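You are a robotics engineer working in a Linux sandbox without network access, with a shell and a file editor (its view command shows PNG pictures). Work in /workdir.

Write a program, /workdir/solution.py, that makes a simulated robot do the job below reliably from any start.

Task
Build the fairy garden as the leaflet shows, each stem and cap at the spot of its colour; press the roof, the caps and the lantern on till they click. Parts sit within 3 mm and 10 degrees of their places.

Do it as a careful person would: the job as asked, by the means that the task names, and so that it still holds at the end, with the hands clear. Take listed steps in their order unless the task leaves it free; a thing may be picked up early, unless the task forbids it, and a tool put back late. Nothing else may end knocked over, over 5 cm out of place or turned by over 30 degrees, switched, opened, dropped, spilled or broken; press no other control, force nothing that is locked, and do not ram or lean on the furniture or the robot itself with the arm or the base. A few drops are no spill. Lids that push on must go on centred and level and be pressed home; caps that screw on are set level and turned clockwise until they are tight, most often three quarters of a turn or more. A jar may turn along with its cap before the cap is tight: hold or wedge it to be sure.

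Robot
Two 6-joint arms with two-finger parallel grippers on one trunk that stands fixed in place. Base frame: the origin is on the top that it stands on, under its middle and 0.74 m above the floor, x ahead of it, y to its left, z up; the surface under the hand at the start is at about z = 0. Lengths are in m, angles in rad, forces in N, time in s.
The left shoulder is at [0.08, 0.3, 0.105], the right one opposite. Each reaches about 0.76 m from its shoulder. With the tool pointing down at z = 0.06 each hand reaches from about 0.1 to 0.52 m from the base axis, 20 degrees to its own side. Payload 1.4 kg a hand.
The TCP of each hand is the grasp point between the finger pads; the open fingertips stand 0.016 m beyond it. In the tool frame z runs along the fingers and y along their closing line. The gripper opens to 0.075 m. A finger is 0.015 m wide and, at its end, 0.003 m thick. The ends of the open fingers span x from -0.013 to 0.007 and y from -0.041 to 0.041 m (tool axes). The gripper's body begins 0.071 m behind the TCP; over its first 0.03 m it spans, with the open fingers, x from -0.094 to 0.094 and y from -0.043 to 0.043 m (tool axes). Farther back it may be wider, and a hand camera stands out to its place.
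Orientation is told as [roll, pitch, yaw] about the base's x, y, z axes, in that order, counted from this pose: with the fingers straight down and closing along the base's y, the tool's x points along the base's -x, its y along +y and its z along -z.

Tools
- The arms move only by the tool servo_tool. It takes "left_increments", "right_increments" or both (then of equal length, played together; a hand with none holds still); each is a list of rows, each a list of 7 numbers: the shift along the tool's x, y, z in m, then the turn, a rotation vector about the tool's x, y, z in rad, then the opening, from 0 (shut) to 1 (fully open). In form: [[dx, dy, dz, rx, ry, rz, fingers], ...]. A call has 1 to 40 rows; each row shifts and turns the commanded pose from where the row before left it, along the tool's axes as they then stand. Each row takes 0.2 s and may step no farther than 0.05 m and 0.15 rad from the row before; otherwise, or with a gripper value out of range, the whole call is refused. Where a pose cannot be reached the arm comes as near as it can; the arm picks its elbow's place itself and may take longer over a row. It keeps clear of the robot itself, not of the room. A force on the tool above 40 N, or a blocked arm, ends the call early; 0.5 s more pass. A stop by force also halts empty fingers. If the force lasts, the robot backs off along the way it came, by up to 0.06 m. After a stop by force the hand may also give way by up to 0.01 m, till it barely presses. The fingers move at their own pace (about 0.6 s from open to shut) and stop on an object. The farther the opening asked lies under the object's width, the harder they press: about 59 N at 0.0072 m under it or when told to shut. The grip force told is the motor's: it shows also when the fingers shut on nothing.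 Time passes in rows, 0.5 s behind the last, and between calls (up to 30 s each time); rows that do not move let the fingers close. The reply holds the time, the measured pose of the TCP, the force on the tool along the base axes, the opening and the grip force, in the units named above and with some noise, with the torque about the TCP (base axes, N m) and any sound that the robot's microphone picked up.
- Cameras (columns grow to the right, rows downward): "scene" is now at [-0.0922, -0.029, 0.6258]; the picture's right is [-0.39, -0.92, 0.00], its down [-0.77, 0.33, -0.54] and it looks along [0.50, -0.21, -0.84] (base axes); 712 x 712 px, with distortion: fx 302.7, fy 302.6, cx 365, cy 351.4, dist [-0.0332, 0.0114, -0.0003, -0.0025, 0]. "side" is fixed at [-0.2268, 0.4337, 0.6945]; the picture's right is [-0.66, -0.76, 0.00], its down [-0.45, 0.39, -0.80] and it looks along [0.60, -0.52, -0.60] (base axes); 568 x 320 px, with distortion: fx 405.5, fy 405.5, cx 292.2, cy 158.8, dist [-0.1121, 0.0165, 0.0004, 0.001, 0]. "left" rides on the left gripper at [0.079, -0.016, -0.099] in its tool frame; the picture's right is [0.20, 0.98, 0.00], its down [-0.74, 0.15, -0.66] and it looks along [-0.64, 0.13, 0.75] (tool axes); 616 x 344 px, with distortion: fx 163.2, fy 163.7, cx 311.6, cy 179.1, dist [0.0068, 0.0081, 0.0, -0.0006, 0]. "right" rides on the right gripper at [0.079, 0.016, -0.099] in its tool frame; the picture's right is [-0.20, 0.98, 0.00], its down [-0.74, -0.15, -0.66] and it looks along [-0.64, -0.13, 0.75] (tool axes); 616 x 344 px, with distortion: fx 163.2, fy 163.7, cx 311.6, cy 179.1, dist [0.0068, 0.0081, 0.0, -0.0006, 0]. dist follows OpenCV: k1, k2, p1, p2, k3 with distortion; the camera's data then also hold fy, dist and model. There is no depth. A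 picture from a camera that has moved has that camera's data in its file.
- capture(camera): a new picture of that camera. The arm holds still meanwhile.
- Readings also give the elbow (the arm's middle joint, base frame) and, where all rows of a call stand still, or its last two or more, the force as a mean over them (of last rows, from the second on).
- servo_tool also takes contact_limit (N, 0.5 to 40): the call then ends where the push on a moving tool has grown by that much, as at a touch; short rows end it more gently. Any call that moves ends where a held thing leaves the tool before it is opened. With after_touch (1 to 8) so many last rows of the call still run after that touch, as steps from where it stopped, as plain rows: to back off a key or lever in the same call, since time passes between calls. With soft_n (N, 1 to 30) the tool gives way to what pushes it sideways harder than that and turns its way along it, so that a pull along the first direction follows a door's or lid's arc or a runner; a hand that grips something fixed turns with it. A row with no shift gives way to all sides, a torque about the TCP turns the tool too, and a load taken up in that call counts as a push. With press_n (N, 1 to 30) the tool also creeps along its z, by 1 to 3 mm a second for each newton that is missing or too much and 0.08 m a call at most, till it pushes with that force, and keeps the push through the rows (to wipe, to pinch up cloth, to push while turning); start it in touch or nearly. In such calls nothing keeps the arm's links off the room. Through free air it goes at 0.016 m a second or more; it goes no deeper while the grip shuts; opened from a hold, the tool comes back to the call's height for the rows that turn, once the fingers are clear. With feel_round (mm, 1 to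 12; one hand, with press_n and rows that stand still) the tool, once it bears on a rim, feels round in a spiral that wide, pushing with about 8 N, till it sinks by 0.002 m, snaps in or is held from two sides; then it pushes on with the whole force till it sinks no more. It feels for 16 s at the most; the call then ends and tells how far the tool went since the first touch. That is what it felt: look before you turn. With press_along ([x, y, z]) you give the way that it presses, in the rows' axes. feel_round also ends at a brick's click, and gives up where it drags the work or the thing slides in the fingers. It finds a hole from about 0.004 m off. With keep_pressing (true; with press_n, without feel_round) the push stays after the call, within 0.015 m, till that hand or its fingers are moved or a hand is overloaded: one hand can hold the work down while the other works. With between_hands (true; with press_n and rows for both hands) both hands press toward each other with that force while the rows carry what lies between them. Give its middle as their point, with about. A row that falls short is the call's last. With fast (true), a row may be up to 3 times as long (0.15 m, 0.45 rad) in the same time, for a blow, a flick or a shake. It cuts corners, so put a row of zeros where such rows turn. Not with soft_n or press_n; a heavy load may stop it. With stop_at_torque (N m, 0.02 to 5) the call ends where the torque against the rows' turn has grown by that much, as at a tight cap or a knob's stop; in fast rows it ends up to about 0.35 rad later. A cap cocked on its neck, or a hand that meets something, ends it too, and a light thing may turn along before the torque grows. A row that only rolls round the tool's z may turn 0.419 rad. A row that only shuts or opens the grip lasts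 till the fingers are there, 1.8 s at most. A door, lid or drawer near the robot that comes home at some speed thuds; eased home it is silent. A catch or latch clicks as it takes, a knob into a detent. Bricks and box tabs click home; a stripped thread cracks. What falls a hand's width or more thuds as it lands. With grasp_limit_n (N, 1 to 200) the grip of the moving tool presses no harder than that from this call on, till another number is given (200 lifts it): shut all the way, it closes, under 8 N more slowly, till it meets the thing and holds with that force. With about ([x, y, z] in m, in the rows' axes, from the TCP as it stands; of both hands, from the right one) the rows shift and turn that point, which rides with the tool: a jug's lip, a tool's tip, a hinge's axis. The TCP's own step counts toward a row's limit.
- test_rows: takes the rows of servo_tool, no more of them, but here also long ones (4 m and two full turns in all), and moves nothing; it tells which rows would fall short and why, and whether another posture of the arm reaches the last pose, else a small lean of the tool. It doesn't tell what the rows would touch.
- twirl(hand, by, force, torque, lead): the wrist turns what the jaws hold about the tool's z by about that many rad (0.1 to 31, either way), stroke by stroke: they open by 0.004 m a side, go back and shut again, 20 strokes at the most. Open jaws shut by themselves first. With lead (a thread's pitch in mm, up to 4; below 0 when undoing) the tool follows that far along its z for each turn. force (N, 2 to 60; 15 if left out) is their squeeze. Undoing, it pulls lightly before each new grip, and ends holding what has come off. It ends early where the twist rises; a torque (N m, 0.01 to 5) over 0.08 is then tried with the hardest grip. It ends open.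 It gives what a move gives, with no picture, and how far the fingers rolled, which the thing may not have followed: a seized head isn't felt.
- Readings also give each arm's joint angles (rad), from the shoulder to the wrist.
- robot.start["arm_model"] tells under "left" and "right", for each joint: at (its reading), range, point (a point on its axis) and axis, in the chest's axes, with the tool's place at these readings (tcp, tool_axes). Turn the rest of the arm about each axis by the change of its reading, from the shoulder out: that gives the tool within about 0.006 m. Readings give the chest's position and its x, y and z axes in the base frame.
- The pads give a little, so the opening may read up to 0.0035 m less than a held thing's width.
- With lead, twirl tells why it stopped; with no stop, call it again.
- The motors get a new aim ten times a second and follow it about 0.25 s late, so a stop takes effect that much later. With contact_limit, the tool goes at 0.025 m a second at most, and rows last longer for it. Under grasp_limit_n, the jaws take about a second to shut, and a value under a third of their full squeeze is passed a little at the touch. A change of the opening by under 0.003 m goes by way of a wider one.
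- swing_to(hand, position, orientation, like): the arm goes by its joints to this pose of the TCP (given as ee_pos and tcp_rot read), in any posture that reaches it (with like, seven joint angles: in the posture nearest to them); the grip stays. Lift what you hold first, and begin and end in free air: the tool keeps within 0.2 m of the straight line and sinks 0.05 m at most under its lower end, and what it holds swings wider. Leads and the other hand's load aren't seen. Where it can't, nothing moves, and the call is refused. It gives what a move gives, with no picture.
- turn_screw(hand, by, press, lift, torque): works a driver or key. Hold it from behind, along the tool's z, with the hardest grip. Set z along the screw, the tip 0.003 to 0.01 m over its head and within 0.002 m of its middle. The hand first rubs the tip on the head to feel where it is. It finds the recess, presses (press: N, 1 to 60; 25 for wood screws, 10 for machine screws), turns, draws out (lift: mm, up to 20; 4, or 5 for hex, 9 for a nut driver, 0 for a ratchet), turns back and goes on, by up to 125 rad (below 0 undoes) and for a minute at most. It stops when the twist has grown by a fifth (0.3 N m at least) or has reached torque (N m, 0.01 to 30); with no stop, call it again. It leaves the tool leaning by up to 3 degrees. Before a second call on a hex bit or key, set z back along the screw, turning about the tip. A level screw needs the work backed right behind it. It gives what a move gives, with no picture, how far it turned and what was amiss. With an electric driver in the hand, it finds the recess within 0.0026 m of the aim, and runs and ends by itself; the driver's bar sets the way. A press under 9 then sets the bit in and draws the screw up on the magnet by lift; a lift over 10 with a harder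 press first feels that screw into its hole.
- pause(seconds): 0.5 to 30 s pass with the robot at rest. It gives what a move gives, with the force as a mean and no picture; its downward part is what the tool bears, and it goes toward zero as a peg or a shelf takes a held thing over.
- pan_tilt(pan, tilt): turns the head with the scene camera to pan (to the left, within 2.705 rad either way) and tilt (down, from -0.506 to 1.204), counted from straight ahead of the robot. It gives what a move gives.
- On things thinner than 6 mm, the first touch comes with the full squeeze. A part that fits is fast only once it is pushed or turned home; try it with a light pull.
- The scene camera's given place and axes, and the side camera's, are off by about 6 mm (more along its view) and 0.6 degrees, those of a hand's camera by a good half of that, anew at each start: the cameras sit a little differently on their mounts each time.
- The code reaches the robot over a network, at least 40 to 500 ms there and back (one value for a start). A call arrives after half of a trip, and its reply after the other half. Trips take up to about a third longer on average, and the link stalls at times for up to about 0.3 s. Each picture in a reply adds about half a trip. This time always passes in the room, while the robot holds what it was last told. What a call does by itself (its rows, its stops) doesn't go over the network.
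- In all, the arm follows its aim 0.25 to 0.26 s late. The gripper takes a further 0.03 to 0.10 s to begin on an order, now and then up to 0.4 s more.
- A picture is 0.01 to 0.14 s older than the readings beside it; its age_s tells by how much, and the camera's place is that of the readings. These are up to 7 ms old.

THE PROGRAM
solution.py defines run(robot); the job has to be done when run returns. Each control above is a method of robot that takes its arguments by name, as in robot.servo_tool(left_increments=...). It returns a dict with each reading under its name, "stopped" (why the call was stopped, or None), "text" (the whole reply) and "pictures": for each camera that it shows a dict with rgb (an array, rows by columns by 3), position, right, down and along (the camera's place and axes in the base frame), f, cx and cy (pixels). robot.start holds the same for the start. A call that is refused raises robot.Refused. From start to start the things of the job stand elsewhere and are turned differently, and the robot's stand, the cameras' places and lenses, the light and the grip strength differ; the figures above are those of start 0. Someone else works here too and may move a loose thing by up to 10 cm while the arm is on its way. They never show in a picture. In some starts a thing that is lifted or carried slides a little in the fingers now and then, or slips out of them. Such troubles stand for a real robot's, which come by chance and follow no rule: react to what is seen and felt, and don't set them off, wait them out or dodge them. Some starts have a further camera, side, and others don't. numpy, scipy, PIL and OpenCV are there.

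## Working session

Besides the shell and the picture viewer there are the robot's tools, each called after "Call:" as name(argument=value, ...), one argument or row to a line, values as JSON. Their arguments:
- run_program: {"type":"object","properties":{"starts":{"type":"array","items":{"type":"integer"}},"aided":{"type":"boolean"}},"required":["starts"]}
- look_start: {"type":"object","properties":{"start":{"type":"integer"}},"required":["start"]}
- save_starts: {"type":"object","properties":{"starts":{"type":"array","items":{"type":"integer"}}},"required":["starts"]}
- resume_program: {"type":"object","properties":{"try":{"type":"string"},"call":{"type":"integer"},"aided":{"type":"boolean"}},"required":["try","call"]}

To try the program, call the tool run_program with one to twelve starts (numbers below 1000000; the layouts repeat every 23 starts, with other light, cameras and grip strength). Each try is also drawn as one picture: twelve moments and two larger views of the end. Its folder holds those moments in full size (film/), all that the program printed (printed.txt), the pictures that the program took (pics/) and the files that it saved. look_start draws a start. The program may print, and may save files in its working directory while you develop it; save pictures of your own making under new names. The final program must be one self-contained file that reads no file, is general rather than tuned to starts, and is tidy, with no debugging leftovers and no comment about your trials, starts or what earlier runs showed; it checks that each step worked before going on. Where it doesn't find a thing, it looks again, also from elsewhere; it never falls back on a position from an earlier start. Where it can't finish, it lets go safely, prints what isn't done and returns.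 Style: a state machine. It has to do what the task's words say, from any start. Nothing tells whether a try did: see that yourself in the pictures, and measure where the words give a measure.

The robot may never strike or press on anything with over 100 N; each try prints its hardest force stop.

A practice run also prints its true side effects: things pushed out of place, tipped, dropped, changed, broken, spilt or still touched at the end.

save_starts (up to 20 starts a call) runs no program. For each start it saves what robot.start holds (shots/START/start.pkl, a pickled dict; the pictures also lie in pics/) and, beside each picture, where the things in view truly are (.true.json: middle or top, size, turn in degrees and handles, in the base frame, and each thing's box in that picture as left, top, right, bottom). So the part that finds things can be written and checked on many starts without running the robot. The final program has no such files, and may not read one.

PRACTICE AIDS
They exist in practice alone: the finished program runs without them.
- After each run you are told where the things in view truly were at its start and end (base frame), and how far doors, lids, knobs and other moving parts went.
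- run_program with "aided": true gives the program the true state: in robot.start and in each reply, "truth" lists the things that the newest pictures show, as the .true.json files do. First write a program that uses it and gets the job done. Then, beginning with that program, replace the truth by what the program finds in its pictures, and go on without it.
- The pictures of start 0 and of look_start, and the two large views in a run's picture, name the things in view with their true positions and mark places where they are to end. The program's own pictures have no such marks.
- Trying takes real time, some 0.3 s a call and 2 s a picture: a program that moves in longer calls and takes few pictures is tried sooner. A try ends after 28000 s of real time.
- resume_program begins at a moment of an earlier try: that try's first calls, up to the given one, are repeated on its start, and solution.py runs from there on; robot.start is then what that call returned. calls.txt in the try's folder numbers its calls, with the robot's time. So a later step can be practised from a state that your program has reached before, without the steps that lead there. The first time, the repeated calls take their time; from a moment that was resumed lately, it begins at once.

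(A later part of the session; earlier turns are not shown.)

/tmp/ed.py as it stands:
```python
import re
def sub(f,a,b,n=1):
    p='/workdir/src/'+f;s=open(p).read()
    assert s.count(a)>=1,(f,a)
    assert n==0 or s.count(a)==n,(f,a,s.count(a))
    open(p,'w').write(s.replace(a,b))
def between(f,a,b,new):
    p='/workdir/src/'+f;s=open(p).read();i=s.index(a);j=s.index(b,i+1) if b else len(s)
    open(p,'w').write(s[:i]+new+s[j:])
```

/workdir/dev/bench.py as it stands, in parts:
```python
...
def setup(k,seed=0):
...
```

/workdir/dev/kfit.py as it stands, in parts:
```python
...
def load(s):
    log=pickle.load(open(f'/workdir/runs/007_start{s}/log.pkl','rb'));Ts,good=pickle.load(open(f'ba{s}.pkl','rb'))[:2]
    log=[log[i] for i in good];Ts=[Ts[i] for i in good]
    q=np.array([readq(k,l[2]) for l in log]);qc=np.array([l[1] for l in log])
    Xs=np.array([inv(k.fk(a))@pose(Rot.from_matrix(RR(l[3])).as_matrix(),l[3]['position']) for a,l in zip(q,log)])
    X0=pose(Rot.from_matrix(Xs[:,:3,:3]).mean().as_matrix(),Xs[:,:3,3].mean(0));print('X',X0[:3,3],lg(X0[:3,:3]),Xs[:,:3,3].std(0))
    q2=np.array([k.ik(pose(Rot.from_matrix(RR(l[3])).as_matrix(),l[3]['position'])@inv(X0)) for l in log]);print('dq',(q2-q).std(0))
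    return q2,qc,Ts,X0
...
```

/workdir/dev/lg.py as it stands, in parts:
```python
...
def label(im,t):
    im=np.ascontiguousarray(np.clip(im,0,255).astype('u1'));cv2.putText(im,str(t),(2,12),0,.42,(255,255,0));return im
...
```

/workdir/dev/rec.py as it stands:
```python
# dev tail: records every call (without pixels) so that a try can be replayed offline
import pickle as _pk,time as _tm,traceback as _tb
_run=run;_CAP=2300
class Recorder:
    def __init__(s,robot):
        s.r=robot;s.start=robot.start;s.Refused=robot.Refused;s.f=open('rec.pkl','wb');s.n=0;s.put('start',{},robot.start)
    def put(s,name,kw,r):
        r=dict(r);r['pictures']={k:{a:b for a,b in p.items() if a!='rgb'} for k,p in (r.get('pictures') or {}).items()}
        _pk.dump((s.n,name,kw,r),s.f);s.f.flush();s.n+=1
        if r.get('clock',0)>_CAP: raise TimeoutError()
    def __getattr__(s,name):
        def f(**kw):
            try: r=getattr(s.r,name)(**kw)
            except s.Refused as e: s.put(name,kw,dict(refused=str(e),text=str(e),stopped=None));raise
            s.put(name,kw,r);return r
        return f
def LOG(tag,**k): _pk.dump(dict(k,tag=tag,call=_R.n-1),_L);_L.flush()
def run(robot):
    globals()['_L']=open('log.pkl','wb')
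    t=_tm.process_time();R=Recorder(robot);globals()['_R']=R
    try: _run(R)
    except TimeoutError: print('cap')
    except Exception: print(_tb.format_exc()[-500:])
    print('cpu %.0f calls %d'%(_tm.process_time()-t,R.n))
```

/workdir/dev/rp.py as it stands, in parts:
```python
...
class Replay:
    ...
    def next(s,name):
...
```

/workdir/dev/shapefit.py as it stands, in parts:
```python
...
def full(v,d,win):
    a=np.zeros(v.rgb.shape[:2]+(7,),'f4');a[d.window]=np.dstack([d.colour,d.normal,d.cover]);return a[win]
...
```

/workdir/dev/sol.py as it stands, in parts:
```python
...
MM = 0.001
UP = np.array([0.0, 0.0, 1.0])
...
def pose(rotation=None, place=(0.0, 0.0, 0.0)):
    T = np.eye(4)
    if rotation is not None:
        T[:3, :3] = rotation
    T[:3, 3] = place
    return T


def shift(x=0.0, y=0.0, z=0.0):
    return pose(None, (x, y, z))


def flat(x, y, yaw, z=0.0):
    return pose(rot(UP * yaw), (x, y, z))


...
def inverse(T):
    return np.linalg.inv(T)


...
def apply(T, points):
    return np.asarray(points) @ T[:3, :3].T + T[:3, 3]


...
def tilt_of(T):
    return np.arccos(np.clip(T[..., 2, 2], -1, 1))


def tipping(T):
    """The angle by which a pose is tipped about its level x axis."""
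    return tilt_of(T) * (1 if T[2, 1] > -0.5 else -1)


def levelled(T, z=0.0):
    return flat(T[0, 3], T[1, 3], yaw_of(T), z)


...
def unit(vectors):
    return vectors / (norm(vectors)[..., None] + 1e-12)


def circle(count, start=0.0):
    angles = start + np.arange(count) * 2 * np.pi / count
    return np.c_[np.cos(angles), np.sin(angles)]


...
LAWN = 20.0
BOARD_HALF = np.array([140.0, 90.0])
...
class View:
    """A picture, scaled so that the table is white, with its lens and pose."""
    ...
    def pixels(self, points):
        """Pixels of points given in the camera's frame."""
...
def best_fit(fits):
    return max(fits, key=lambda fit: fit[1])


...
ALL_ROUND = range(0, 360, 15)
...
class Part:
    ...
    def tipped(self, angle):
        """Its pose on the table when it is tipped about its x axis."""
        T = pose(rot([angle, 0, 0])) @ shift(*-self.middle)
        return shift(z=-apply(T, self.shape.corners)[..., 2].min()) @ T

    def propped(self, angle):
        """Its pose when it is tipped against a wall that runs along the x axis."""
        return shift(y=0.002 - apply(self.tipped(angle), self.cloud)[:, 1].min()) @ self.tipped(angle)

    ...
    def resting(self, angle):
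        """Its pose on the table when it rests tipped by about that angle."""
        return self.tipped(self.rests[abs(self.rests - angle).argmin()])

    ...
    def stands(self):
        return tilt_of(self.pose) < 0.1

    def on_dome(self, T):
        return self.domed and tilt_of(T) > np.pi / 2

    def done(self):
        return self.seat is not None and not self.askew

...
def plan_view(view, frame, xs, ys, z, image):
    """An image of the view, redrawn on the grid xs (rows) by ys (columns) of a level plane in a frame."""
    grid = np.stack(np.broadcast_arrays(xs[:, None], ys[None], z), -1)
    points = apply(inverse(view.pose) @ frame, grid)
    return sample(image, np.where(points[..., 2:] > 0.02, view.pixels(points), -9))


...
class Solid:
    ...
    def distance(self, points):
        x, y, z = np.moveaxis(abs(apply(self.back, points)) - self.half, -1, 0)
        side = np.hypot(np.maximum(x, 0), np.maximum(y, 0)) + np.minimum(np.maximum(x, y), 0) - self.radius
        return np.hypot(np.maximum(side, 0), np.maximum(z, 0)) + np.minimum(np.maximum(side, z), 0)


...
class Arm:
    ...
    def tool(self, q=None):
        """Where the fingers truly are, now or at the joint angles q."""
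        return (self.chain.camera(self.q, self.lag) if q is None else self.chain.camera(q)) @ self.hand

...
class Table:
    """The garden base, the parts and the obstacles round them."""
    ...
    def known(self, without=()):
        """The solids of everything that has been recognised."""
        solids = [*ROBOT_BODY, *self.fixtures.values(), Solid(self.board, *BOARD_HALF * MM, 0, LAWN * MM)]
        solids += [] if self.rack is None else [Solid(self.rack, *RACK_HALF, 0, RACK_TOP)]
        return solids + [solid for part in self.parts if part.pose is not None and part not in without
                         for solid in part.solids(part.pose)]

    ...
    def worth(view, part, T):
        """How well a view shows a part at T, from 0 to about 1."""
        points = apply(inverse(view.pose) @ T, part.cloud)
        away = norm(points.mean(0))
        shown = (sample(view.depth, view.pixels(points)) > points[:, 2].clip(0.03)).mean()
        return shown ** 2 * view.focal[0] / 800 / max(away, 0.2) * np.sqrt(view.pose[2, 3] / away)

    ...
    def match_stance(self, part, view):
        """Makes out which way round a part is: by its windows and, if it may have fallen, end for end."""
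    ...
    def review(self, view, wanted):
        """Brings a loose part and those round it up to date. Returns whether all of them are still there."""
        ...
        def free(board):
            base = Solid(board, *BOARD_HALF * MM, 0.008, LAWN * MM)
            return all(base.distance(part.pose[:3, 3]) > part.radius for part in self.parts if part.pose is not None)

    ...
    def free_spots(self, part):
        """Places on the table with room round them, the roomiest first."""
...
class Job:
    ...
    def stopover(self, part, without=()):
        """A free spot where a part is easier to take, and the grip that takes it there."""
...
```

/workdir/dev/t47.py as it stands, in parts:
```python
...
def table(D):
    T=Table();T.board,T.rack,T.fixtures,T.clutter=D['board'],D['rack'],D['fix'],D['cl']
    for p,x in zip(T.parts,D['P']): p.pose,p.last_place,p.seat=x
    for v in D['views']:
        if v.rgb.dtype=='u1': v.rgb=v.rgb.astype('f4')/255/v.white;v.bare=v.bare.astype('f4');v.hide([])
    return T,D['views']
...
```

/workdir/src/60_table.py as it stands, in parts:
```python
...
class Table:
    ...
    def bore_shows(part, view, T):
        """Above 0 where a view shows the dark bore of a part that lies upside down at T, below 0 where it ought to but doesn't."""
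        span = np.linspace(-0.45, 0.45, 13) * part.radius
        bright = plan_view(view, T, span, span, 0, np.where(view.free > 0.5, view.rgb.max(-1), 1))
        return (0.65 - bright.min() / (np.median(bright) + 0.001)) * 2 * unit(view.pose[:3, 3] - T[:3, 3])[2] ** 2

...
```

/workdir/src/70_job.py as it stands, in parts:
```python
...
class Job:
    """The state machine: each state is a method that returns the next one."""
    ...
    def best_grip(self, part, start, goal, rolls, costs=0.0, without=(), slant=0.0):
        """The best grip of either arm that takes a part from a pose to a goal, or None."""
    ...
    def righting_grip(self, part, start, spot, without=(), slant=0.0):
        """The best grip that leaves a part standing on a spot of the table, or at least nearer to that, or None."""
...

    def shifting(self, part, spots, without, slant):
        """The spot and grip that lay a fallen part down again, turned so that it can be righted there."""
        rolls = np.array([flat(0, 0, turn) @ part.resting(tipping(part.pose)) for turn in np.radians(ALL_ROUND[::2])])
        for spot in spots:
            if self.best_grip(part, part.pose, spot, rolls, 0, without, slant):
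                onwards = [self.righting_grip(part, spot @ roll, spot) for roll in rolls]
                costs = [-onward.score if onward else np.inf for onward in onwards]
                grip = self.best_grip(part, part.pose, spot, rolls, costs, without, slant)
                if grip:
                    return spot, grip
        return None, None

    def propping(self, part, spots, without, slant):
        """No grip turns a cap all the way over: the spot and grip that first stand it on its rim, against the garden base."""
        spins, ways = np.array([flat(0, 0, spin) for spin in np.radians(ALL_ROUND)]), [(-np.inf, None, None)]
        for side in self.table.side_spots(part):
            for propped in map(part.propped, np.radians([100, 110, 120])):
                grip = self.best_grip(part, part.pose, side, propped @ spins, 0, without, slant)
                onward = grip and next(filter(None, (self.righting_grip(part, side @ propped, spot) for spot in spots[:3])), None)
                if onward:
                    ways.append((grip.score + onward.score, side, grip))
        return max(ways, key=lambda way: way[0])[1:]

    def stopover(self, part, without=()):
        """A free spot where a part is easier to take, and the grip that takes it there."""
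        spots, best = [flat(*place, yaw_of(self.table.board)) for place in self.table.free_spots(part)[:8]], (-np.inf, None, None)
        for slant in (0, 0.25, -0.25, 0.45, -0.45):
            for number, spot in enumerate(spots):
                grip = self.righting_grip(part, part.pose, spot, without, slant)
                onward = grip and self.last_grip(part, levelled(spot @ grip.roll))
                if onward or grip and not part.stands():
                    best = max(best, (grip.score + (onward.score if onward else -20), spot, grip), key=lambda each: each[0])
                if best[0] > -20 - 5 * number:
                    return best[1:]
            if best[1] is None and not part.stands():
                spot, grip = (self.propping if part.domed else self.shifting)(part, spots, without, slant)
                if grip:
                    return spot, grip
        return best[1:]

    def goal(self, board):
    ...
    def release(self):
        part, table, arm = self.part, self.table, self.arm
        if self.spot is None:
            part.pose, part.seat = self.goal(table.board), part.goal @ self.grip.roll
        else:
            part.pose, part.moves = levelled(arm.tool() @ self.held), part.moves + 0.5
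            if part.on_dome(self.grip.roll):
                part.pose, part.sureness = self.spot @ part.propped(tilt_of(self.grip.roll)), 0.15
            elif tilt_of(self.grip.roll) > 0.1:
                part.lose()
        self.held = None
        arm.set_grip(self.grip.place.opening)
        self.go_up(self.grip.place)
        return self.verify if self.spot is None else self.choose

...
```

```bash
cd /workdir/dev; export OMP_NUM_THREADS=1 OPENBLAS_NUM_THREADS=1; cat > t100.py <<'E'
from tr import *
R=pickle.load(open('/tmp/caps.pkl','rb'));Tb=Table();ims=[]
def outline(im,view,part,T,o,k,col):
    for r,z in ((part.radius,0),(.003,0)):
        P=view.pixels(apply(inverse(view.pose)@T,np.c_[r*circle(24),np.full(24,z)]))
        cv2.polylines(im,[np.int32((P-o+.5)*k)],True,col,1)
G={}
sol.LOG=lambda tag,**k:G.update(k)
for s,call,name,T0,vd in R:
    view=View.__new__(View);view.__dict__.update(vd);Tb.board=vd['board']
    for p,P in zip(Tb.parts,vd['others']): p.pose=P
    part=next(p for p in Tb.parts if p.name==name);part.pose=vd['old'];part.last_place=T0[:3,3];part.sureness=.15*(1.5<tilt_of(T0)<2.2)
    ok=Tb.review(view,part)
    if part.pose is None: print(s,call,'lost');continue
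    Tb.match_stance(part,view);F=G['fits'];T=part.pose
    best={a:best_fit([f for f in F[1:] if abs(np.degrees(tilt_of(f[0]))-a)<3]) for a in (0,180,150,120)}
    print(s,call,name[0],'%.0f:%.2f'%(np.degrees(tilt_of(F[0][0])),F[0][1]),' '.join(f"{a}:{f[1]:.2f}" for a,f in best.items()),'-> %.0f'%np.degrees(tilt_of(T)),'w%.2f'%Tb.worth(view,part,T))
    u,v=view.pixels(apply(inverse(view.pose)@T0,part.middle)).astype(int)
    im=np.pad(view.rgb*(.6+.4*view.free[...,None]),((30,30),(30,30),(0,0)))[v:v+60,u:u+60,::-1]*170;im=cv2.resize(im,(150,150))
    outline(im,view,part,T,np.array([u-30,v-30]),2.5,(0,0,255))
    ims.append(label(im,f"{s} {call} {np.degrees(tilt_of(T)):.0f}"))
while len(ims)%8: ims.append(ims[0]*0)
cv2.imwrite('a.png',np.vstack([np.hstack(ims[i:i+8]) for i in range(0,len(ims),8)]))
E
time python3 t100.py
```

```text
232 73 p 0:0.70 0:0.65 180:0.46 150:0.90 120:0.42 -> 150 w0.74
232 76 y 0:1.11 0:1.06 180:0.75 150:0.83 120:0.91 -> 0 w0.71
232 102 y 0:1.13 0:1.08 180:1.20 150:1.08 120:1.06 -> 180 w0.72
232 104 y 180:1.29 0:1.11 180:1.24 150:1.10 120:1.14 -> 180 w0.72
232 120 y 120:1.24 0:0.74 180:0.90 150:0.91 120:1.04 -> 120 w0.33
232 123 y 120:1.37 0:0.70 180:1.09 150:0.93 120:1.17 -> 120 w0.34
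232 148 y 0:1.16 0:1.11 180:0.78 150:0.78 120:0.75 -> 0 w0.71
232 150 b 0:1.07 0:1.02 180:0.71 150:0.84 120:0.83 -> 0 w0.71
232 174 b 0:1.18 0:1.13 180:1.26 150:1.35 120:1.41 -> 120 w0.82
232 177 b 180:1.04 0:1.04 180:0.99 150:1.11 120:1.21 -> 120 w0.73
232 193 b 0:1.18 0:1.13 180:1.12 150:1.20 120:1.27 -> 120 w0.83
239 71 p 0:1.23 0:1.18 180:1.30 150:1.14 120:1.14 -> 180 w0.74
239 74 p 180:1.41 0:0.99 180:1.36 150:1.18 120:1.27 -> 180 w0.74
239 88 p 110:1.34 0:1.00 180:1.04 150:1.21 120:1.23 -> 110 w0.35
239 91 p 110:1.39 0:0.92 180:0.93 150:1.10 120:1.26 -> 110 w0.29
239 116 p 0:1.26 0:1.21 180:0.69 150:0.83 120:0.81 -> 0 w0.98
239 119 y 0:1.11 0:1.06 180:0.45 150:0.55 120:0.56 -> 0 w0.95
239 146 y 0:1.13 0:1.08 180:2.16 150:2.24 120:2.12 -> 150 w0.98
239 148 y 180:0.77 0:0.80 180:0.72 150:1.03 120:0.91 -> 150 w0.72
239 165 y 110:1.43 0:0.73 180:0.71 150:0.98 120:1.14 -> 110 w0.27
239 175 b 0:1.09 0:1.04 180:0.73 150:0.79 120:0.84 -> 0 w0.70
239 201 b 0:0.71 0:0.66 180:0.52 150:0.87 120:0.71 -> 150 w0.73
239 203 b 0:1.36 0:1.31 180:1.92 150:1.99 120:1.89 -> 150 w0.98
239 206 b 180:1.91 0:1.31 180:1.86 150:1.95 120:1.83 -> 150 w0.95
239 222 b 120:0.99 0:0.92 180:0.74 150:0.91 120:1.01 -> 120 w0.36
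239 246 b 0:1.10 0:1.05 180:0.57 150:0.71 120:0.90 -> 0 w1.02
239 248 y 0:0.95 0:0.90 180:0.61 150:0.88 120:0.93 -> 0 w0.71
245 70 p 0:1.20 0:1.15 180:1.24 150:1.14 120:1.18 -> 180 w0.75
245 72 p 180:1.35 0:1.06 180:1.30 150:1.12 120:1.27 -> 180 w0.77
245 97 p 110:1.26 0:0.87 180:0.92 150:1.10 120:1.25 -> 110 w0.59
245 121 p 0:1.22 0:1.17 180:0.79 150:0.95 120:1.15 -> 0 w1.02
245 124 y 0:1.09 0:1.04 180:0.36 150:0.95 120:1.01 -> 0 w0.62
245 149 y 0:1.36 0:1.31 180:2.24 150:2.27 120:2.21 -> 150 w1.03
245 152 y 180:0.52 0:0.67 180:0.47 150:0.89 120:0.67 -> 150 w0.82
245 168 y 120:1.16 0:0.98 180:0.84 150:1.06 120:1.16 -> 120 w0.42
245 170 y 120:1.17 0:0.94 180:0.86 150:1.03 120:1.14 -> 120 w0.62
245 194 y 0:1.19 0:1.14 180:0.48 150:0.62 120:0.79 -> 0 w0.98
245 197 b 0:0.99 0:0.94 180:0.47 150:0.66 120:0.85 -> 0 w0.96
245 222 b 0:0.63 0:0.58 180:0.37 150:0.78 120:0.48 -> 150 w0.74
245 225 b 0:0.61 0:0.56 180:0.31 150:0.76 120:0.41 -> 150 w0.78
248 72 p 180:1.36 0:1.03 180:1.31 150:1.09 120:1.21 -> 180 w0.60
248 91 p 120:1.34 0:0.71 180:1.01 150:1.08 120:1.14 -> 120 w0.44
248 116 p 0:1.23 0:1.18 180:0.64 150:0.84 120:0.81 -> 0 w0.97
248 119 y 0:1.16 0:1.11 180:0.77 150:0.77 120:0.81 -> 0 w0.72
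248 148 y 0:1.13 0:1.08 180:0.42 150:0.87 120:0.91 -> 0 w0.45
248 150 b 0:1.07 0:1.02 180:0.71 150:0.73 120:0.79 -> 0 w0.73
248 185 b 0:1.14 0:1.09 180:0.80 150:1.12 120:1.16 -> 120 w0.09
real	0m24.271s
user	0m24.093s
sys	0m0.143s
```

View /workdir/dev/a.png

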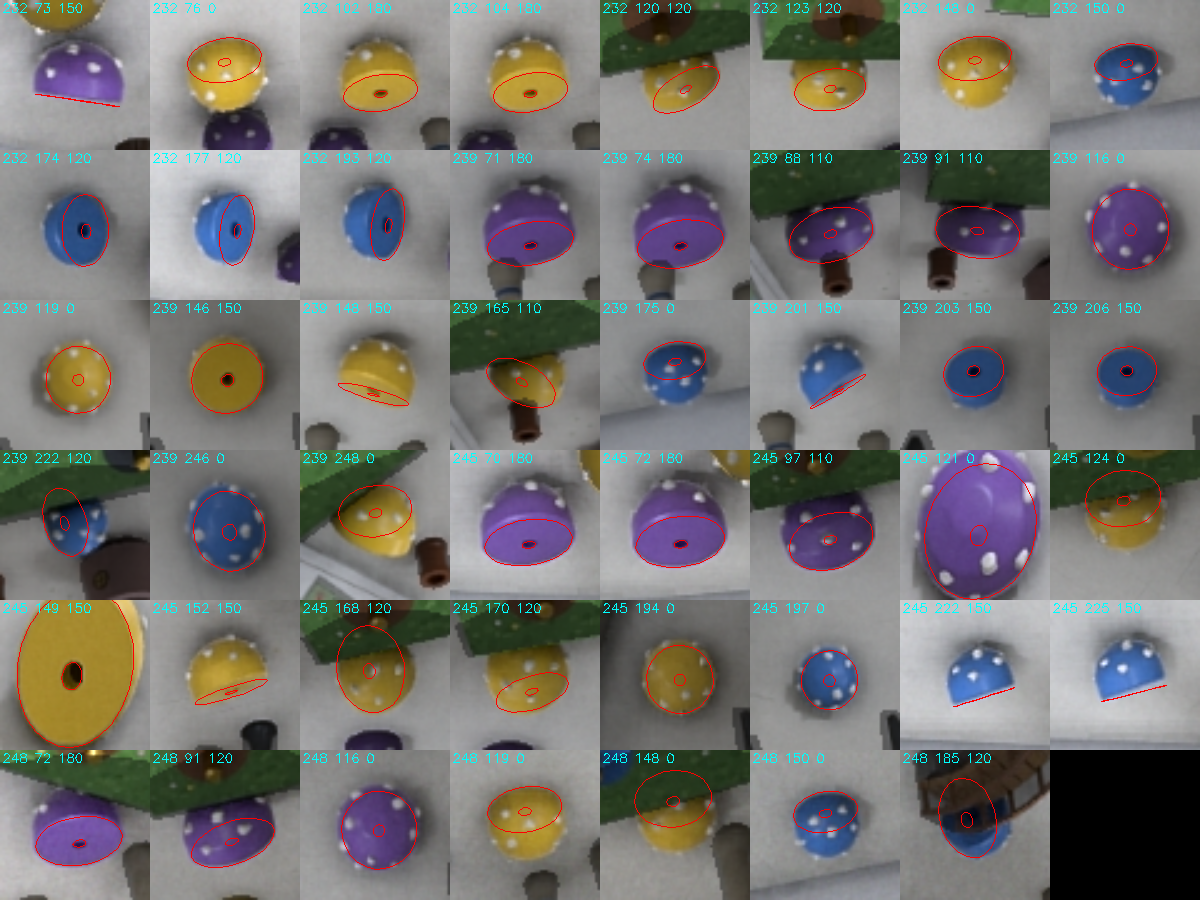

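```bash
cd /tmp && cat > e9.py <<'E'
from ed import *
sub('60_table.py','''* 2 * unit(view.pose[:3, 3] - T[:3, 3])[2] ** 2''','''* 2 * max(unit(T[:3, 3] - view.pose[:3, 3]) @ T[:3, 2], 0) ** 2''')
sub('70_job.py','''part.propped(tilt_of(self.grip.roll)), 0.15''','''part.propped(tilt_of(self.grip.roll)), 0.3''')
E
python3 e9.py; cd /workdir; ./build.sh rec.py; cd dev; export OMP_NUM_THREADS=1 OPENBLAS_NUM_THREADS=1; python3 t100.py | awk '{print}' | cut -c1-90
```

```text
232 73 p 0:0.70 0:0.65 180:0.46 150:1.01 120:0.52 -> 150 w0.74
232 76 y 0:1.11 0:1.06 180:0.75 150:0.84 120:0.85 -> 0 w0.71
232 102 y 0:1.13 0:1.08 180:1.20 150:1.11 120:0.97 -> 180 w0.72
232 104 y 180:1.29 0:1.11 180:1.24 150:1.12 120:1.05 -> 180 w0.72
232 120 y 120:1.32 0:0.74 180:0.90 150:0.96 120:1.19 -> 120 w0.33
232 123 y 120:1.30 0:0.70 180:1.09 150:1.00 120:1.12 -> 120 w0.34
232 148 y 0:1.16 0:1.11 180:0.78 150:0.83 120:0.83 -> 0 w0.71
232 150 b 0:1.07 0:1.02 180:0.71 150:0.85 120:0.83 -> 0 w0.71
232 174 b 0:1.18 0:1.13 180:1.26 150:1.61 120:1.54 -> 150 w0.81
232 177 b 180:1.04 0:1.04 180:0.99 150:1.25 120:1.22 -> 150 w0.72
232 193 b 0:1.18 0:1.13 180:1.12 150:1.17 120:1.23 -> 120 w0.83
239 71 p 0:1.23 0:1.18 180:1.30 150:1.18 120:1.08 -> 180 w0.74
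239 74 p 180:1.41 0:0.99 180:1.36 150:1.21 120:1.16 -> 180 w0.74
239 88 p 110:1.37 0:1.00 180:1.04 150:1.61 120:1.62 -> 120 w0.34
239 91 p 110:1.37 0:0.92 180:0.93 150:1.22 120:1.74 -> 120 w0.28
239 116 p 0:1.26 0:1.21 180:0.69 150:0.86 120:0.98 -> 0 w0.98
239 119 y 0:1.11 0:1.06 180:0.45 150:0.64 120:0.86 -> 0 w0.95
239 146 y 0:1.13 0:1.08 180:2.16 150:2.12 120:1.47 -> 180 w0.97
239 148 y 180:0.77 0:0.80 180:0.72 150:1.03 120:0.92 -> 150 w0.72
239 165 y 110:1.28 0:0.73 180:0.71 150:1.16 120:1.30 -> 120 w0.26
239 175 b 0:1.09 0:1.04 180:0.73 150:0.86 120:0.86 -> 0 w0.70
239 201 b 0:0.71 0:0.66 180:0.52 150:0.95 120:0.74 -> 150 w0.73
239 203 b 0:1.36 0:1.31 180:1.92 150:1.78 120:1.34 -> 180 w0.97
239 206 b 180:1.91 0:1.31 180:1.86 150:1.73 120:1.33 -> 180 w0.95
239 222 b 120:1.08 0:0.92 180:0.74 150:0.96 120:1.21 -> 120 w0.38
239 246 b 0:1.10 0:1.05 180:0.57 150:0.73 120:0.91 -> 0 w1.02
239 248 y 0:0.95 0:0.90 180:0.61 150:0.92 120:0.94 -> 0 w0.71
245 70 p 0:1.20 0:1.15 180:1.24 150:1.12 120:1.10 -> 180 w0.75
245 72 p 180:1.35 0:1.06 180:1.30 150:1.26 120:1.14 -> 180 w0.77
245 97 p 110:1.39 0:0.87 180:0.92 150:1.21 120:1.71 -> 120 w0.52
245 121 p 0:1.22 0:1.17 180:0.79 150:0.95 120:1.08 -> 0 w1.02
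245 124 y 0:1.09 0:1.04 180:0.36 150:0.95 120:0.99 -> 0 w0.62
245 149 y 0:1.36 0:1.31 180:2.24 150:2.30 120:1.82 -> 150 w1.03
245 152 y 180:0.52 0:0.67 180:0.47 150:1.01 120:0.80 -> 150 w0.82
245 168 y 120:1.28 0:0.98 180:0.84 150:1.16 120:1.31 -> 120 w0.41
245 170 y 120:1.27 0:0.94 180:0.86 150:1.09 120:1.30 -> 120 w0.50
245 194 y 0:1.19 0:1.14 180:0.48 150:0.71 120:0.92 -> 0 w0.98
245 197 b 0:0.99 0:0.94 180:0.47 150:0.67 120:0.81 -> 0 w0.96
245 222 b 0:0.63 0:0.58 180:0.37 150:0.92 120:0.54 -> 150 w0.74
245 225 b 0:0.61 0:0.56 180:0.31 150:0.89 120:0.50 -> 150 w0.78
248 72 p 180:1.36 0:1.03 180:1.31 150:1.17 120:1.13 -> 180 w0.60
248 91 p 120:1.37 0:0.71 180:1.01 150:1.36 120:1.44 -> 120 w0.39
248 116 p 0:1.23 0:1.18 180:0.64 150:0.89 120:0.96 -> 0 w0.97
248 119 y 0:1.16 0:1.11 180:0.77 150:0.85 120:0.85 -> 0 w0.72
248 148 y 0:1.13 0:1.08 180:0.42 150:0.88 120:0.92 -> 0 w0.45
248 150 b 0:1.07 0:1.02 180:0.71 150:0.77 120:0.83 -> 0 w0.73
248 185 b 0:1.14 0:1.09 180:0.80 150:1.33 120:1.44 -> 120 w0.10
```

```bash
cd /tmp && cat > e10.py <<'E'
from ed import *
between('60_table.py','''        bright = plan_view(view, T, span, span, 0''','''    def match_stance''','''        bright = plan_view(view, T, span, span, 0, view.rgb).max(-1)[plan_view(view, T, span, span, 0, view.free) > 0.9]
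        dark = 0.65 - bright.min() / (np.median(bright) + 0.001) if len(bright) > 100 else 0
        return 2 * dark * unit(view.pose[:3, 3] - T[:3, 3])[2] ** 2

''')
E
python3 e10.py; cd /workdir; grep -n "def plan_view" -A8 src/*.py; ./build.sh rec.py; cd dev; export OMP_NUM_THREADS=1 OPENBLAS_NUM_THREADS=1; python3 t100.py | cut -c1-90
```

```text
src/40_findboard.py:3:def plan_view(view, frame, xs, ys, z, image):
src/40_findboard.py-4-    """An image of the view, redrawn on the grid xs (rows) by ys (columns) of a level plane in a frame."""
src/40_findboard.py-5-    grid = np.stack(np.broadcast_arrays(xs[:, None], ys[None], z), -1)
src/40_findboard.py-6-    points = apply(inverse(view.pose) @ frame, grid)
src/40_findboard.py-7-    return sample(image, np.where(points[..., 2:] > 0.02, view.pixels(points), -9))
src/40_findboard.py-8-
src/40_findboard.py-9-
src/40_findboard.py-10-def lawn_share(rgb):
src/40_findboard.py-11-    red, green, blue = cv2.split(rgb)
232 73 p 0:0.70 0:0.65 180:0.46 150:0.90 120:0.42 -> 150 w0.74
232 76 y 0:1.11 0:1.06 180:0.75 150:0.83 120:0.91 -> 0 w0.71
232 102 y 0:1.13 0:1.08 180:1.20 150:1.08 120:1.06 -> 180 w0.72
232 104 y 180:1.29 0:1.11 180:1.24 150:1.10 120:1.14 -> 180 w0.72
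232 120 y 120:1.24 0:0.74 180:0.90 150:0.91 120:1.04 -> 120 w0.33
232 123 y 120:1.37 0:0.70 180:1.09 150:0.94 120:1.17 -> 120 w0.34
232 148 y 0:1.16 0:1.11 180:0.78 150:0.78 120:0.75 -> 0 w0.71
232 150 b 0:1.07 0:1.02 180:0.71 150:0.84 120:0.83 -> 0 w0.71
232 174 b 0:1.18 0:1.13 180:1.26 150:1.35 120:1.41 -> 120 w0.82
232 177 b 180:1.04 0:1.04 180:0.99 150:1.11 120:1.21 -> 120 w0.73
232 193 b 0:1.18 0:1.13 180:1.12 150:1.20 120:1.27 -> 120 w0.83
239 71 p 0:1.23 0:1.18 180:1.30 150:1.14 120:1.14 -> 180 w0.74
239 74 p 180:1.41 0:0.99 180:1.36 150:1.18 120:1.27 -> 180 w0.74
239 88 p 110:1.34 0:1.00 180:1.04 150:1.19 120:1.15 -> 110 w0.35
239 91 p 110:1.39 0:0.92 180:0.93 150:1.09 120:1.22 -> 110 w0.29
239 116 p 0:1.26 0:1.21 180:0.69 150:0.83 120:0.81 -> 0 w0.98
239 119 y 0:1.11 0:1.06 180:0.45 150:0.55 120:0.56 -> 0 w0.95
239 146 y 0:1.13 0:1.08 180:2.16 150:2.24 120:2.12 -> 150 w0.98
239 148 y 180:0.77 0:0.80 180:0.72 150:1.03 120:0.91 -> 150 w0.72
239 165 y 110:1.43 0:0.73 180:0.71 150:1.01 120:1.14 -> 110 w0.27
239 175 b 0:1.09 0:1.04 180:0.73 150:0.79 120:0.84 -> 0 w0.70
239 201 b 0:0.71 0:0.66 180:0.52 150:0.87 120:0.71 -> 150 w0.73
239 203 b 0:1.36 0:1.31 180:1.92 150:1.99 120:1.89 -> 150 w0.98
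239 206 b 180:1.91 0:1.31 180:1.86 150:1.95 120:1.83 -> 150 w0.95
239 222 b 120:0.99 0:0.92 180:0.74 150:0.91 120:1.01 -> 120 w0.36
239 246 b 0:1.10 0:1.05 180:0.57 150:0.71 120:0.90 -> 0 w1.02
239 248 y 0:0.95 0:0.90 180:0.61 150:0.88 120:0.93 -> 0 w0.71
245 70 p 0:1.20 0:1.15 180:1.24 150:1.14 120:1.18 -> 180 w0.75
245 72 p 180:1.35 0:1.06 180:1.30 150:1.12 120:1.27 -> 180 w0.77
245 97 p 110:1.26 0:0.87 180:0.92 150:1.10 120:1.26 -> 110 w0.59
245 121 p 0:1.22 0:1.17 180:0.79 150:0.95 120:1.15 -> 0 w1.02
245 124 y 0:1.09 0:1.04 180:0.36 150:0.97 120:0.95 -> 0 w0.62
245 149 y 0:1.36 0:1.31 180:2.24 150:2.27 120:2.21 -> 150 w1.03
245 152 y 180:0.52 0:0.67 180:0.47 150:0.89 120:0.67 -> 150 w0.82
245 168 y 120:1.16 0:0.98 180:0.84 150:1.06 120:1.16 -> 120 w0.51
245 170 y 120:1.17 0:0.94 180:0.86 150:1.03 120:1.15 -> 120 w0.62
245 194 y 0:1.19 0:1.14 180:0.48 150:0.62 120:0.79 -> 0 w0.98
245 197 b 0:0.99 0:0.94 180:0.47 150:0.66 120:0.85 -> 0 w0.96
245 222 b 0:0.63 0:0.58 180:0.37 150:0.78 120:0.48 -> 150 w0.74
245 225 b 0:0.61 0:0.56 180:0.31 150:0.76 120:0.41 -> 150 w0.78
248 72 p 180:1.36 0:1.03 180:1.31 150:1.09 120:1.21 -> 180 w0.60
248 91 p 120:1.34 0:0.71 180:1.01 150:1.08 120:1.14 -> 120 w0.44
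248 116 p 0:1.23 0:1.18 180:0.64 150:0.84 120:0.81 -> 0 w0.97
248 119 y 0:1.16 0:1.11 180:0.77 150:0.77 120:0.81 -> 0 w0.72
248 148 y 0:1.13 0:1.08 180:0.42 150:0.87 120:0.91 -> 0 w0.45
248 150 b 0:1.07 0:1.02 180:0.71 150:0.73 120:0.79 -> 0 w0.73
248 185 b 0:1.14 0:1.09 180:0.79 150:0.99 120:1.02 -> 0 w0.16
```

```bash
cd /workdir/dev; export OMP_NUM_THREADS=1 OPENBLAS_NUM_THREADS=1; cat > t101.py <<'E'
from bench import *
for n in eval(sys.argv[1]):
    rng=np.random.default_rng(n);k=int(rng.choice([0,1,2,4,5,9,10,11,12,15,16,18,19,20,22]));J,R=setup(k);T=J.table;i=11+n%3;p=T.parts[i]
    if p.pose is None: continue
    for o in T.parts[:i]: o.seat=o.goal;o.pose=T.board@o.goal
    a=rng.choice([120,150,150,180]);yaw=rng.uniform(-3.14,3.14)
    while 1:
        u=rng.uniform();c=(1-u)*p.pose[:3,3]+u*(T.board@p.goal)[:3,3]+rng.normal(0,.03,3)
        e=abs(apply(inverse(T.board),c)[:2])-BOARD_HALF*MM;z=LAWN*MM*(e.max()<0)
        P=flat(*c[:2],yaw,z)@p.tipped(np.radians(a))
        if abs(e.max())>.015 and min(s.distance(apply(P,p.cloud)+UP*.002).min() for s in T.known([p]))>.001: break
    p.pose=P;out=f"{n} L{k} {p.name[0]} {c[:2].round(2)} z{z} tilt{a} yaw{np.degrees(yaw):.0f}:";t=time.process_time()
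    for _ in range(3):
        s,g=J.stopover(p)
        if not g: out+=' NONE';break
        out+=f" {g.arm.side[0]}{g.score:.0f}>{np.degrees(tilt_of(g.roll)):.0f}{'s'*(abs(g.onset-g.hold).max()>.01)}"
        if not p.on_dome(g.roll): break
        p.pose=s@p.propped(tilt_of(g.roll))
    print(out,'%.0fs'%(time.process_time()-t),flush=True)
E
sed -i "s/'s'\*(abs(g.onset-g.hold).max()>.01)/'s'*int(abs(g.onset-g.hold).max()>.01)/" t101.py
(timeout 550 python3 t101.py "range(0,18)" > /tmp/o1 & timeout 550 python3 t101.py "range(18,36)"; wait; cat /tmp/o1)
```

```text
18 L20 p [ 0.26 -0.39] z0.02 tilt150 yaw78: r-17>120 r-35>52 6s
19 L12 y [ 0.29 -0.5 ] z0.0 tilt150 yaw153: r-12>110 r-28>34 12s
20 L20 b [ 0.22 -0.59] z0.0 tilt150 yaw-14: NONE 10s
21 L5 p [ 0.34 -0.41] z0.0 tilt180 yaw38: r-10>110 r-28>34 14s
22 L18 y [ 0.27 -0.61] z0.0 tilt150 yaw-108: r-12>100 r-26>34 8s
23 L0 b [ 0.14 -0.49] z0.0 tilt150 yaw51: NONE 11s
24 L9 p [ 0.36 -0.46] z0.02 tilt150 yaw-34: r-14>110 r-27>34 11s
25 L11 y [ 0.33 -0.55] z0.0 tilt120 yaw-180: r-11>100 r-32>51 10s
26 L19 b [ 0.29 -0.57] z0.0 tilt150 yaw-96: r-13>100 r-28>33 12s
27 L0 p [ 0.34 -0.4 ] z0.0 tilt150 yaw-67: r-12>100 r-27>34 10s
28 L15 y [ 0.3  -0.48] z0.0 tilt180 yaw138: r-13>110 r-28>34 11s
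29 L22 b [ 0.22 -0.51] z0.0 tilt120 yaw2: r-15>100s r-28>33 22s
30 L1 p [ 0.3  -0.48] z0.0 tilt120 yaw-26: r-35>52 3s
31 L12 y [ 0.31 -0.52] z0.0 tilt180 yaw-156: r-13>110 r-28>34 13s
32 L20 b [ 0.26 -0.56] z0.0 tilt120 yaw26: NONE 15s
33 L20 p [ 0.28 -0.52] z0.0 tilt150 yaw25: NONE 15s
34 L0 y [ 0.34 -0.4 ] z0.0 tilt120 yaw134: r-13>100 r-27>34 14s
35 L1 b [ 0.28 -0.37] z0.02 tilt150 yaw-15: NONE 10s
0 L19 p [ 0.33 -0.51] z0.0 tilt150 yaw-83: r-12>100 r-27>34 14s
1 L11 y [ 0.25 -0.56] z0.0 tilt150 yaw162: NONE 8s
2 L19 b [ 0.27 -0.58] z0.0 tilt150 yaw-73: r-13>110 r-30>33 12s
3 L19 p [ 0.35 -0.38] z0.02 tilt120 yaw-95: NONE 6s
4 L16 y [ 0.4  -0.46] z0.0 tilt180 yaw4: r-16>120 r-35>51 9s
5 L16 b [ 0.3  -0.46] z0.0 tilt180 yaw111: r-12>110 r-30>33 13s
6 L10 p [ 0.27 -0.49] z0.0 tilt150 yaw-56: r-13>100 r-26>34 13s
7 L22 y [ 0.28 -0.46] z0.0 tilt150 yaw143: r-20>100 r-27>34 11s
8 L16 b [ 0.27 -0.61] z0.0 tilt150 yaw175: r-12>100 r-29>33 9s
9 L10 p [ 0.33 -0.37] z0.02 tilt180 yaw-77: r-14>110 r-27>34 13s
10 L18 y [ 0.31 -0.67] z0.0 tilt180 yaw-105: r-10>120 r-33>51 7s
11 L2 b [ 0.28 -0.56] z0.0 tilt120 yaw-0: r-16>100s r-27>33 14s
12 L15 p [ 0.34 -0.37] z0.02 tilt150 yaw161: r-12>110 r-28>34 12s
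13 L20 y [ 0.35 -0.48] z0.0 tilt180 yaw128: r-13>110 r-28>34 13s
14 L2 b [ 0.2  -0.54] z0.0 tilt180 yaw-50: r-10>120 r-35>50 10s
15 L20 p [ 0.27 -0.48] z0.0 tilt150 yaw114: r-14>110 r-28>34 12s
16 L12 y [ 0.33 -0.49] z0.0 tilt150 yaw-25: r-12>110 r-28>34 15s
17 L18 b [ 0.27 -0.65] z0.0 tilt180 yaw-122: r-9>120 r-34>50 10s
```

```bash
cd /tmp && cat > e11.py <<'E'
from ed import *
between('70_job.py','''    def shifting(self''','''    def propping(self''','''    def shifting(self, part, spots, without, slant):
        """The spot and grip that lay a fallen part down again so that it can be righted there; a cap, level on its dome."""
        rolls = np.array([flat(0, 0, turn) @ part.resting(tipping(part.pose)) for turn in np.radians(ALL_ROUND[::2])])
        for spot in spots:
            grip = self.best_grip(part, part.pose, spot, rolls, 0, without, slant)
            if grip and not part.domed:
                onwards = [self.righting_grip(part, spot @ roll, spot) for roll in rolls]
                costs = [-onward.score if onward else np.inf for onward in onwards]
                grip = self.best_grip(part, part.pose, spot, rolls, costs, without, slant)
            if grip:
                return spot, grip
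        return None, None

''')
sub('70_job.py','''            if best[1] is None and not part.stands():
                spot, grip = (self.propping if part.domed else self.shifting)(part, spots, without, slant)
                if grip:
                    return spot, grip
''','''            if best[1] is None and not part.stands():
                for detour in (self.propping, self.shifting) if part.domed else (self.shifting,):
                    spot, grip = detour(part, spots, without, slant)
                    if grip:
                        return spot, grip
''')
E
python3 e11.py; cd /workdir; ./build.sh rec.py; cd dev; export OMP_NUM_THREADS=1 OPENBLAS_NUM_THREADS=1; grep -n "on_dome(self.grip.roll)" -B4 -A6 ../src/70_job.py
```

```text
573-        if self.spot is None:
574-            part.pose, part.seat = self.goal(table.board), part.goal @ self.grip.roll
575-        else:
576-            part.pose, part.moves = levelled(arm.tool() @ self.held), part.moves + 0.5
577:            if part.on_dome(self.grip.roll):
578-                part.pose, part.sureness = self.spot @ part.propped(tilt_of(self.grip.roll)), 0.3
579-            elif tilt_of(self.grip.roll) > 0.1:
580-                part.lose()
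581-        self.held = None
582-        arm.set_grip(self.grip.place.opening)
583-        self.go_up(self.grip.place)
```

```bash
cd /tmp && cat > e12.py <<'E'
from ed import *
sub('70_job.py','''            part.pose, part.moves = levelled(arm.tool() @ self.held), part.moves + 0.5
            if part.on_dome(self.grip.roll):
                part.pose, part.sureness = self.spot @ part.propped(tilt_of(self.grip.roll)), 0.3
            elif tilt_of(self.grip.roll) > 0.1:
''','''            part.pose, part.moves, tilt = levelled(arm.tool() @ self.held), part.moves + 0.5, tilt_of(self.grip.roll)
            if part.on_dome(self.grip.roll) and tilt < 3:
                part.pose, part.sureness = self.spot @ part.propped(tilt), 0.3
            elif tilt > 0.1:
''')
E
python3 e12.py; cd /workdir; ./build.sh rec.py; cd dev; export OMP_NUM_THREADS=1 OPENBLAS_NUM_THREADS=1; sed -i "s/p.pose=s@p.propped(tilt_of(g.roll))/p.pose=s@p.propped(tilt_of(g.roll)) if tilt_of(g.roll)<3 else s@g.roll/" t101.py
(timeout 550 python3 t101.py "[1,3,20,23]" > /tmp/o1 & timeout 550 python3 t101.py "[32,33,35,29,11]"; wait; cat /tmp/o1)
cat > flip.py <<'E'
# dev tail: sets the stems, lays each cap on its dome once and leaves the rest to the program
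_CAP=1500
_plan=Job.plan;_init=Job.__init__;_grasp=Job.grasp
def _i(s,robot):
    _init(s,robot);s.table.steps=[s.table.steps[5][1:],s.table.steps[6][1:]];s.n=set()
Job.__init__=_i
def _p(self):
    part=self.part
    if not part.domed or part in self.n: return _plan(self)
    rolls=np.array([flat(0,0,t)@part.tipped(1.42)@flat(0,0,u) for t in np.radians(ALL_ROUND[::2]) for u in np.radians(ALL_ROUND[::2])])
    for place in self.table.free_spots(part)[:8]:
        self.spot=flat(*place,0);self.grip=self.best_grip(part,part.pose,self.spot,shift(z=.012)@rolls)
        if self.grip and self.grip.arm is self.arm: return self.get_ready
    self.n.add(part);return _plan(self)
def _g(self):
    part=self.part
    if part.domed:
        print(_R.n,part.name,'%.0f>%.0f'%(np.degrees(tilt_of(part.pose)),np.degrees(tilt_of(self.grip.roll))),part.moves)
        self.n.add(part)
    return _grasp(self)
Job.plan=_p;Job.grasp=_g
Job.report=lambda s:print('left',[p.name for p in sum(s.table.steps,[]) if not p.done()])
E
cd ..; ./build.sh rec.py flip.py
```

```text
32 L20 b [ 0.26 -0.56] z0.0 tilt120 yaw26: r-10>180 r-12>110 r-30>33 10s
33 L20 p [ 0.28 -0.52] z0.0 tilt150 yaw25: r-7>180 r-12>110 r-28>34 16s
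35 L1 b [ 0.28 -0.37] z0.02 tilt150 yaw-15: NONE 10s
29 L22 b [ 0.22 -0.51] z0.0 tilt120 yaw2: r-13>180 r-9>120 r-35>50 13s
11 L2 b [ 0.28 -0.56] z0.0 tilt120 yaw-0: r-12>180 r-10>120 r-35>50 10s
1 L11 y [ 0.25 -0.56] z0.0 tilt150 yaw162: NONE 7s
3 L19 p [ 0.35 -0.38] z0.02 tilt120 yaw-95: NONE 6s
20 L20 b [ 0.22 -0.59] z0.0 tilt150 yaw-14: r-8>180 r-12>110 r-30>33 10s
23 L0 b [ 0.14 -0.49] z0.0 tilt150 yaw51: r-9>180 r-11>110 r-30>33 12s
```

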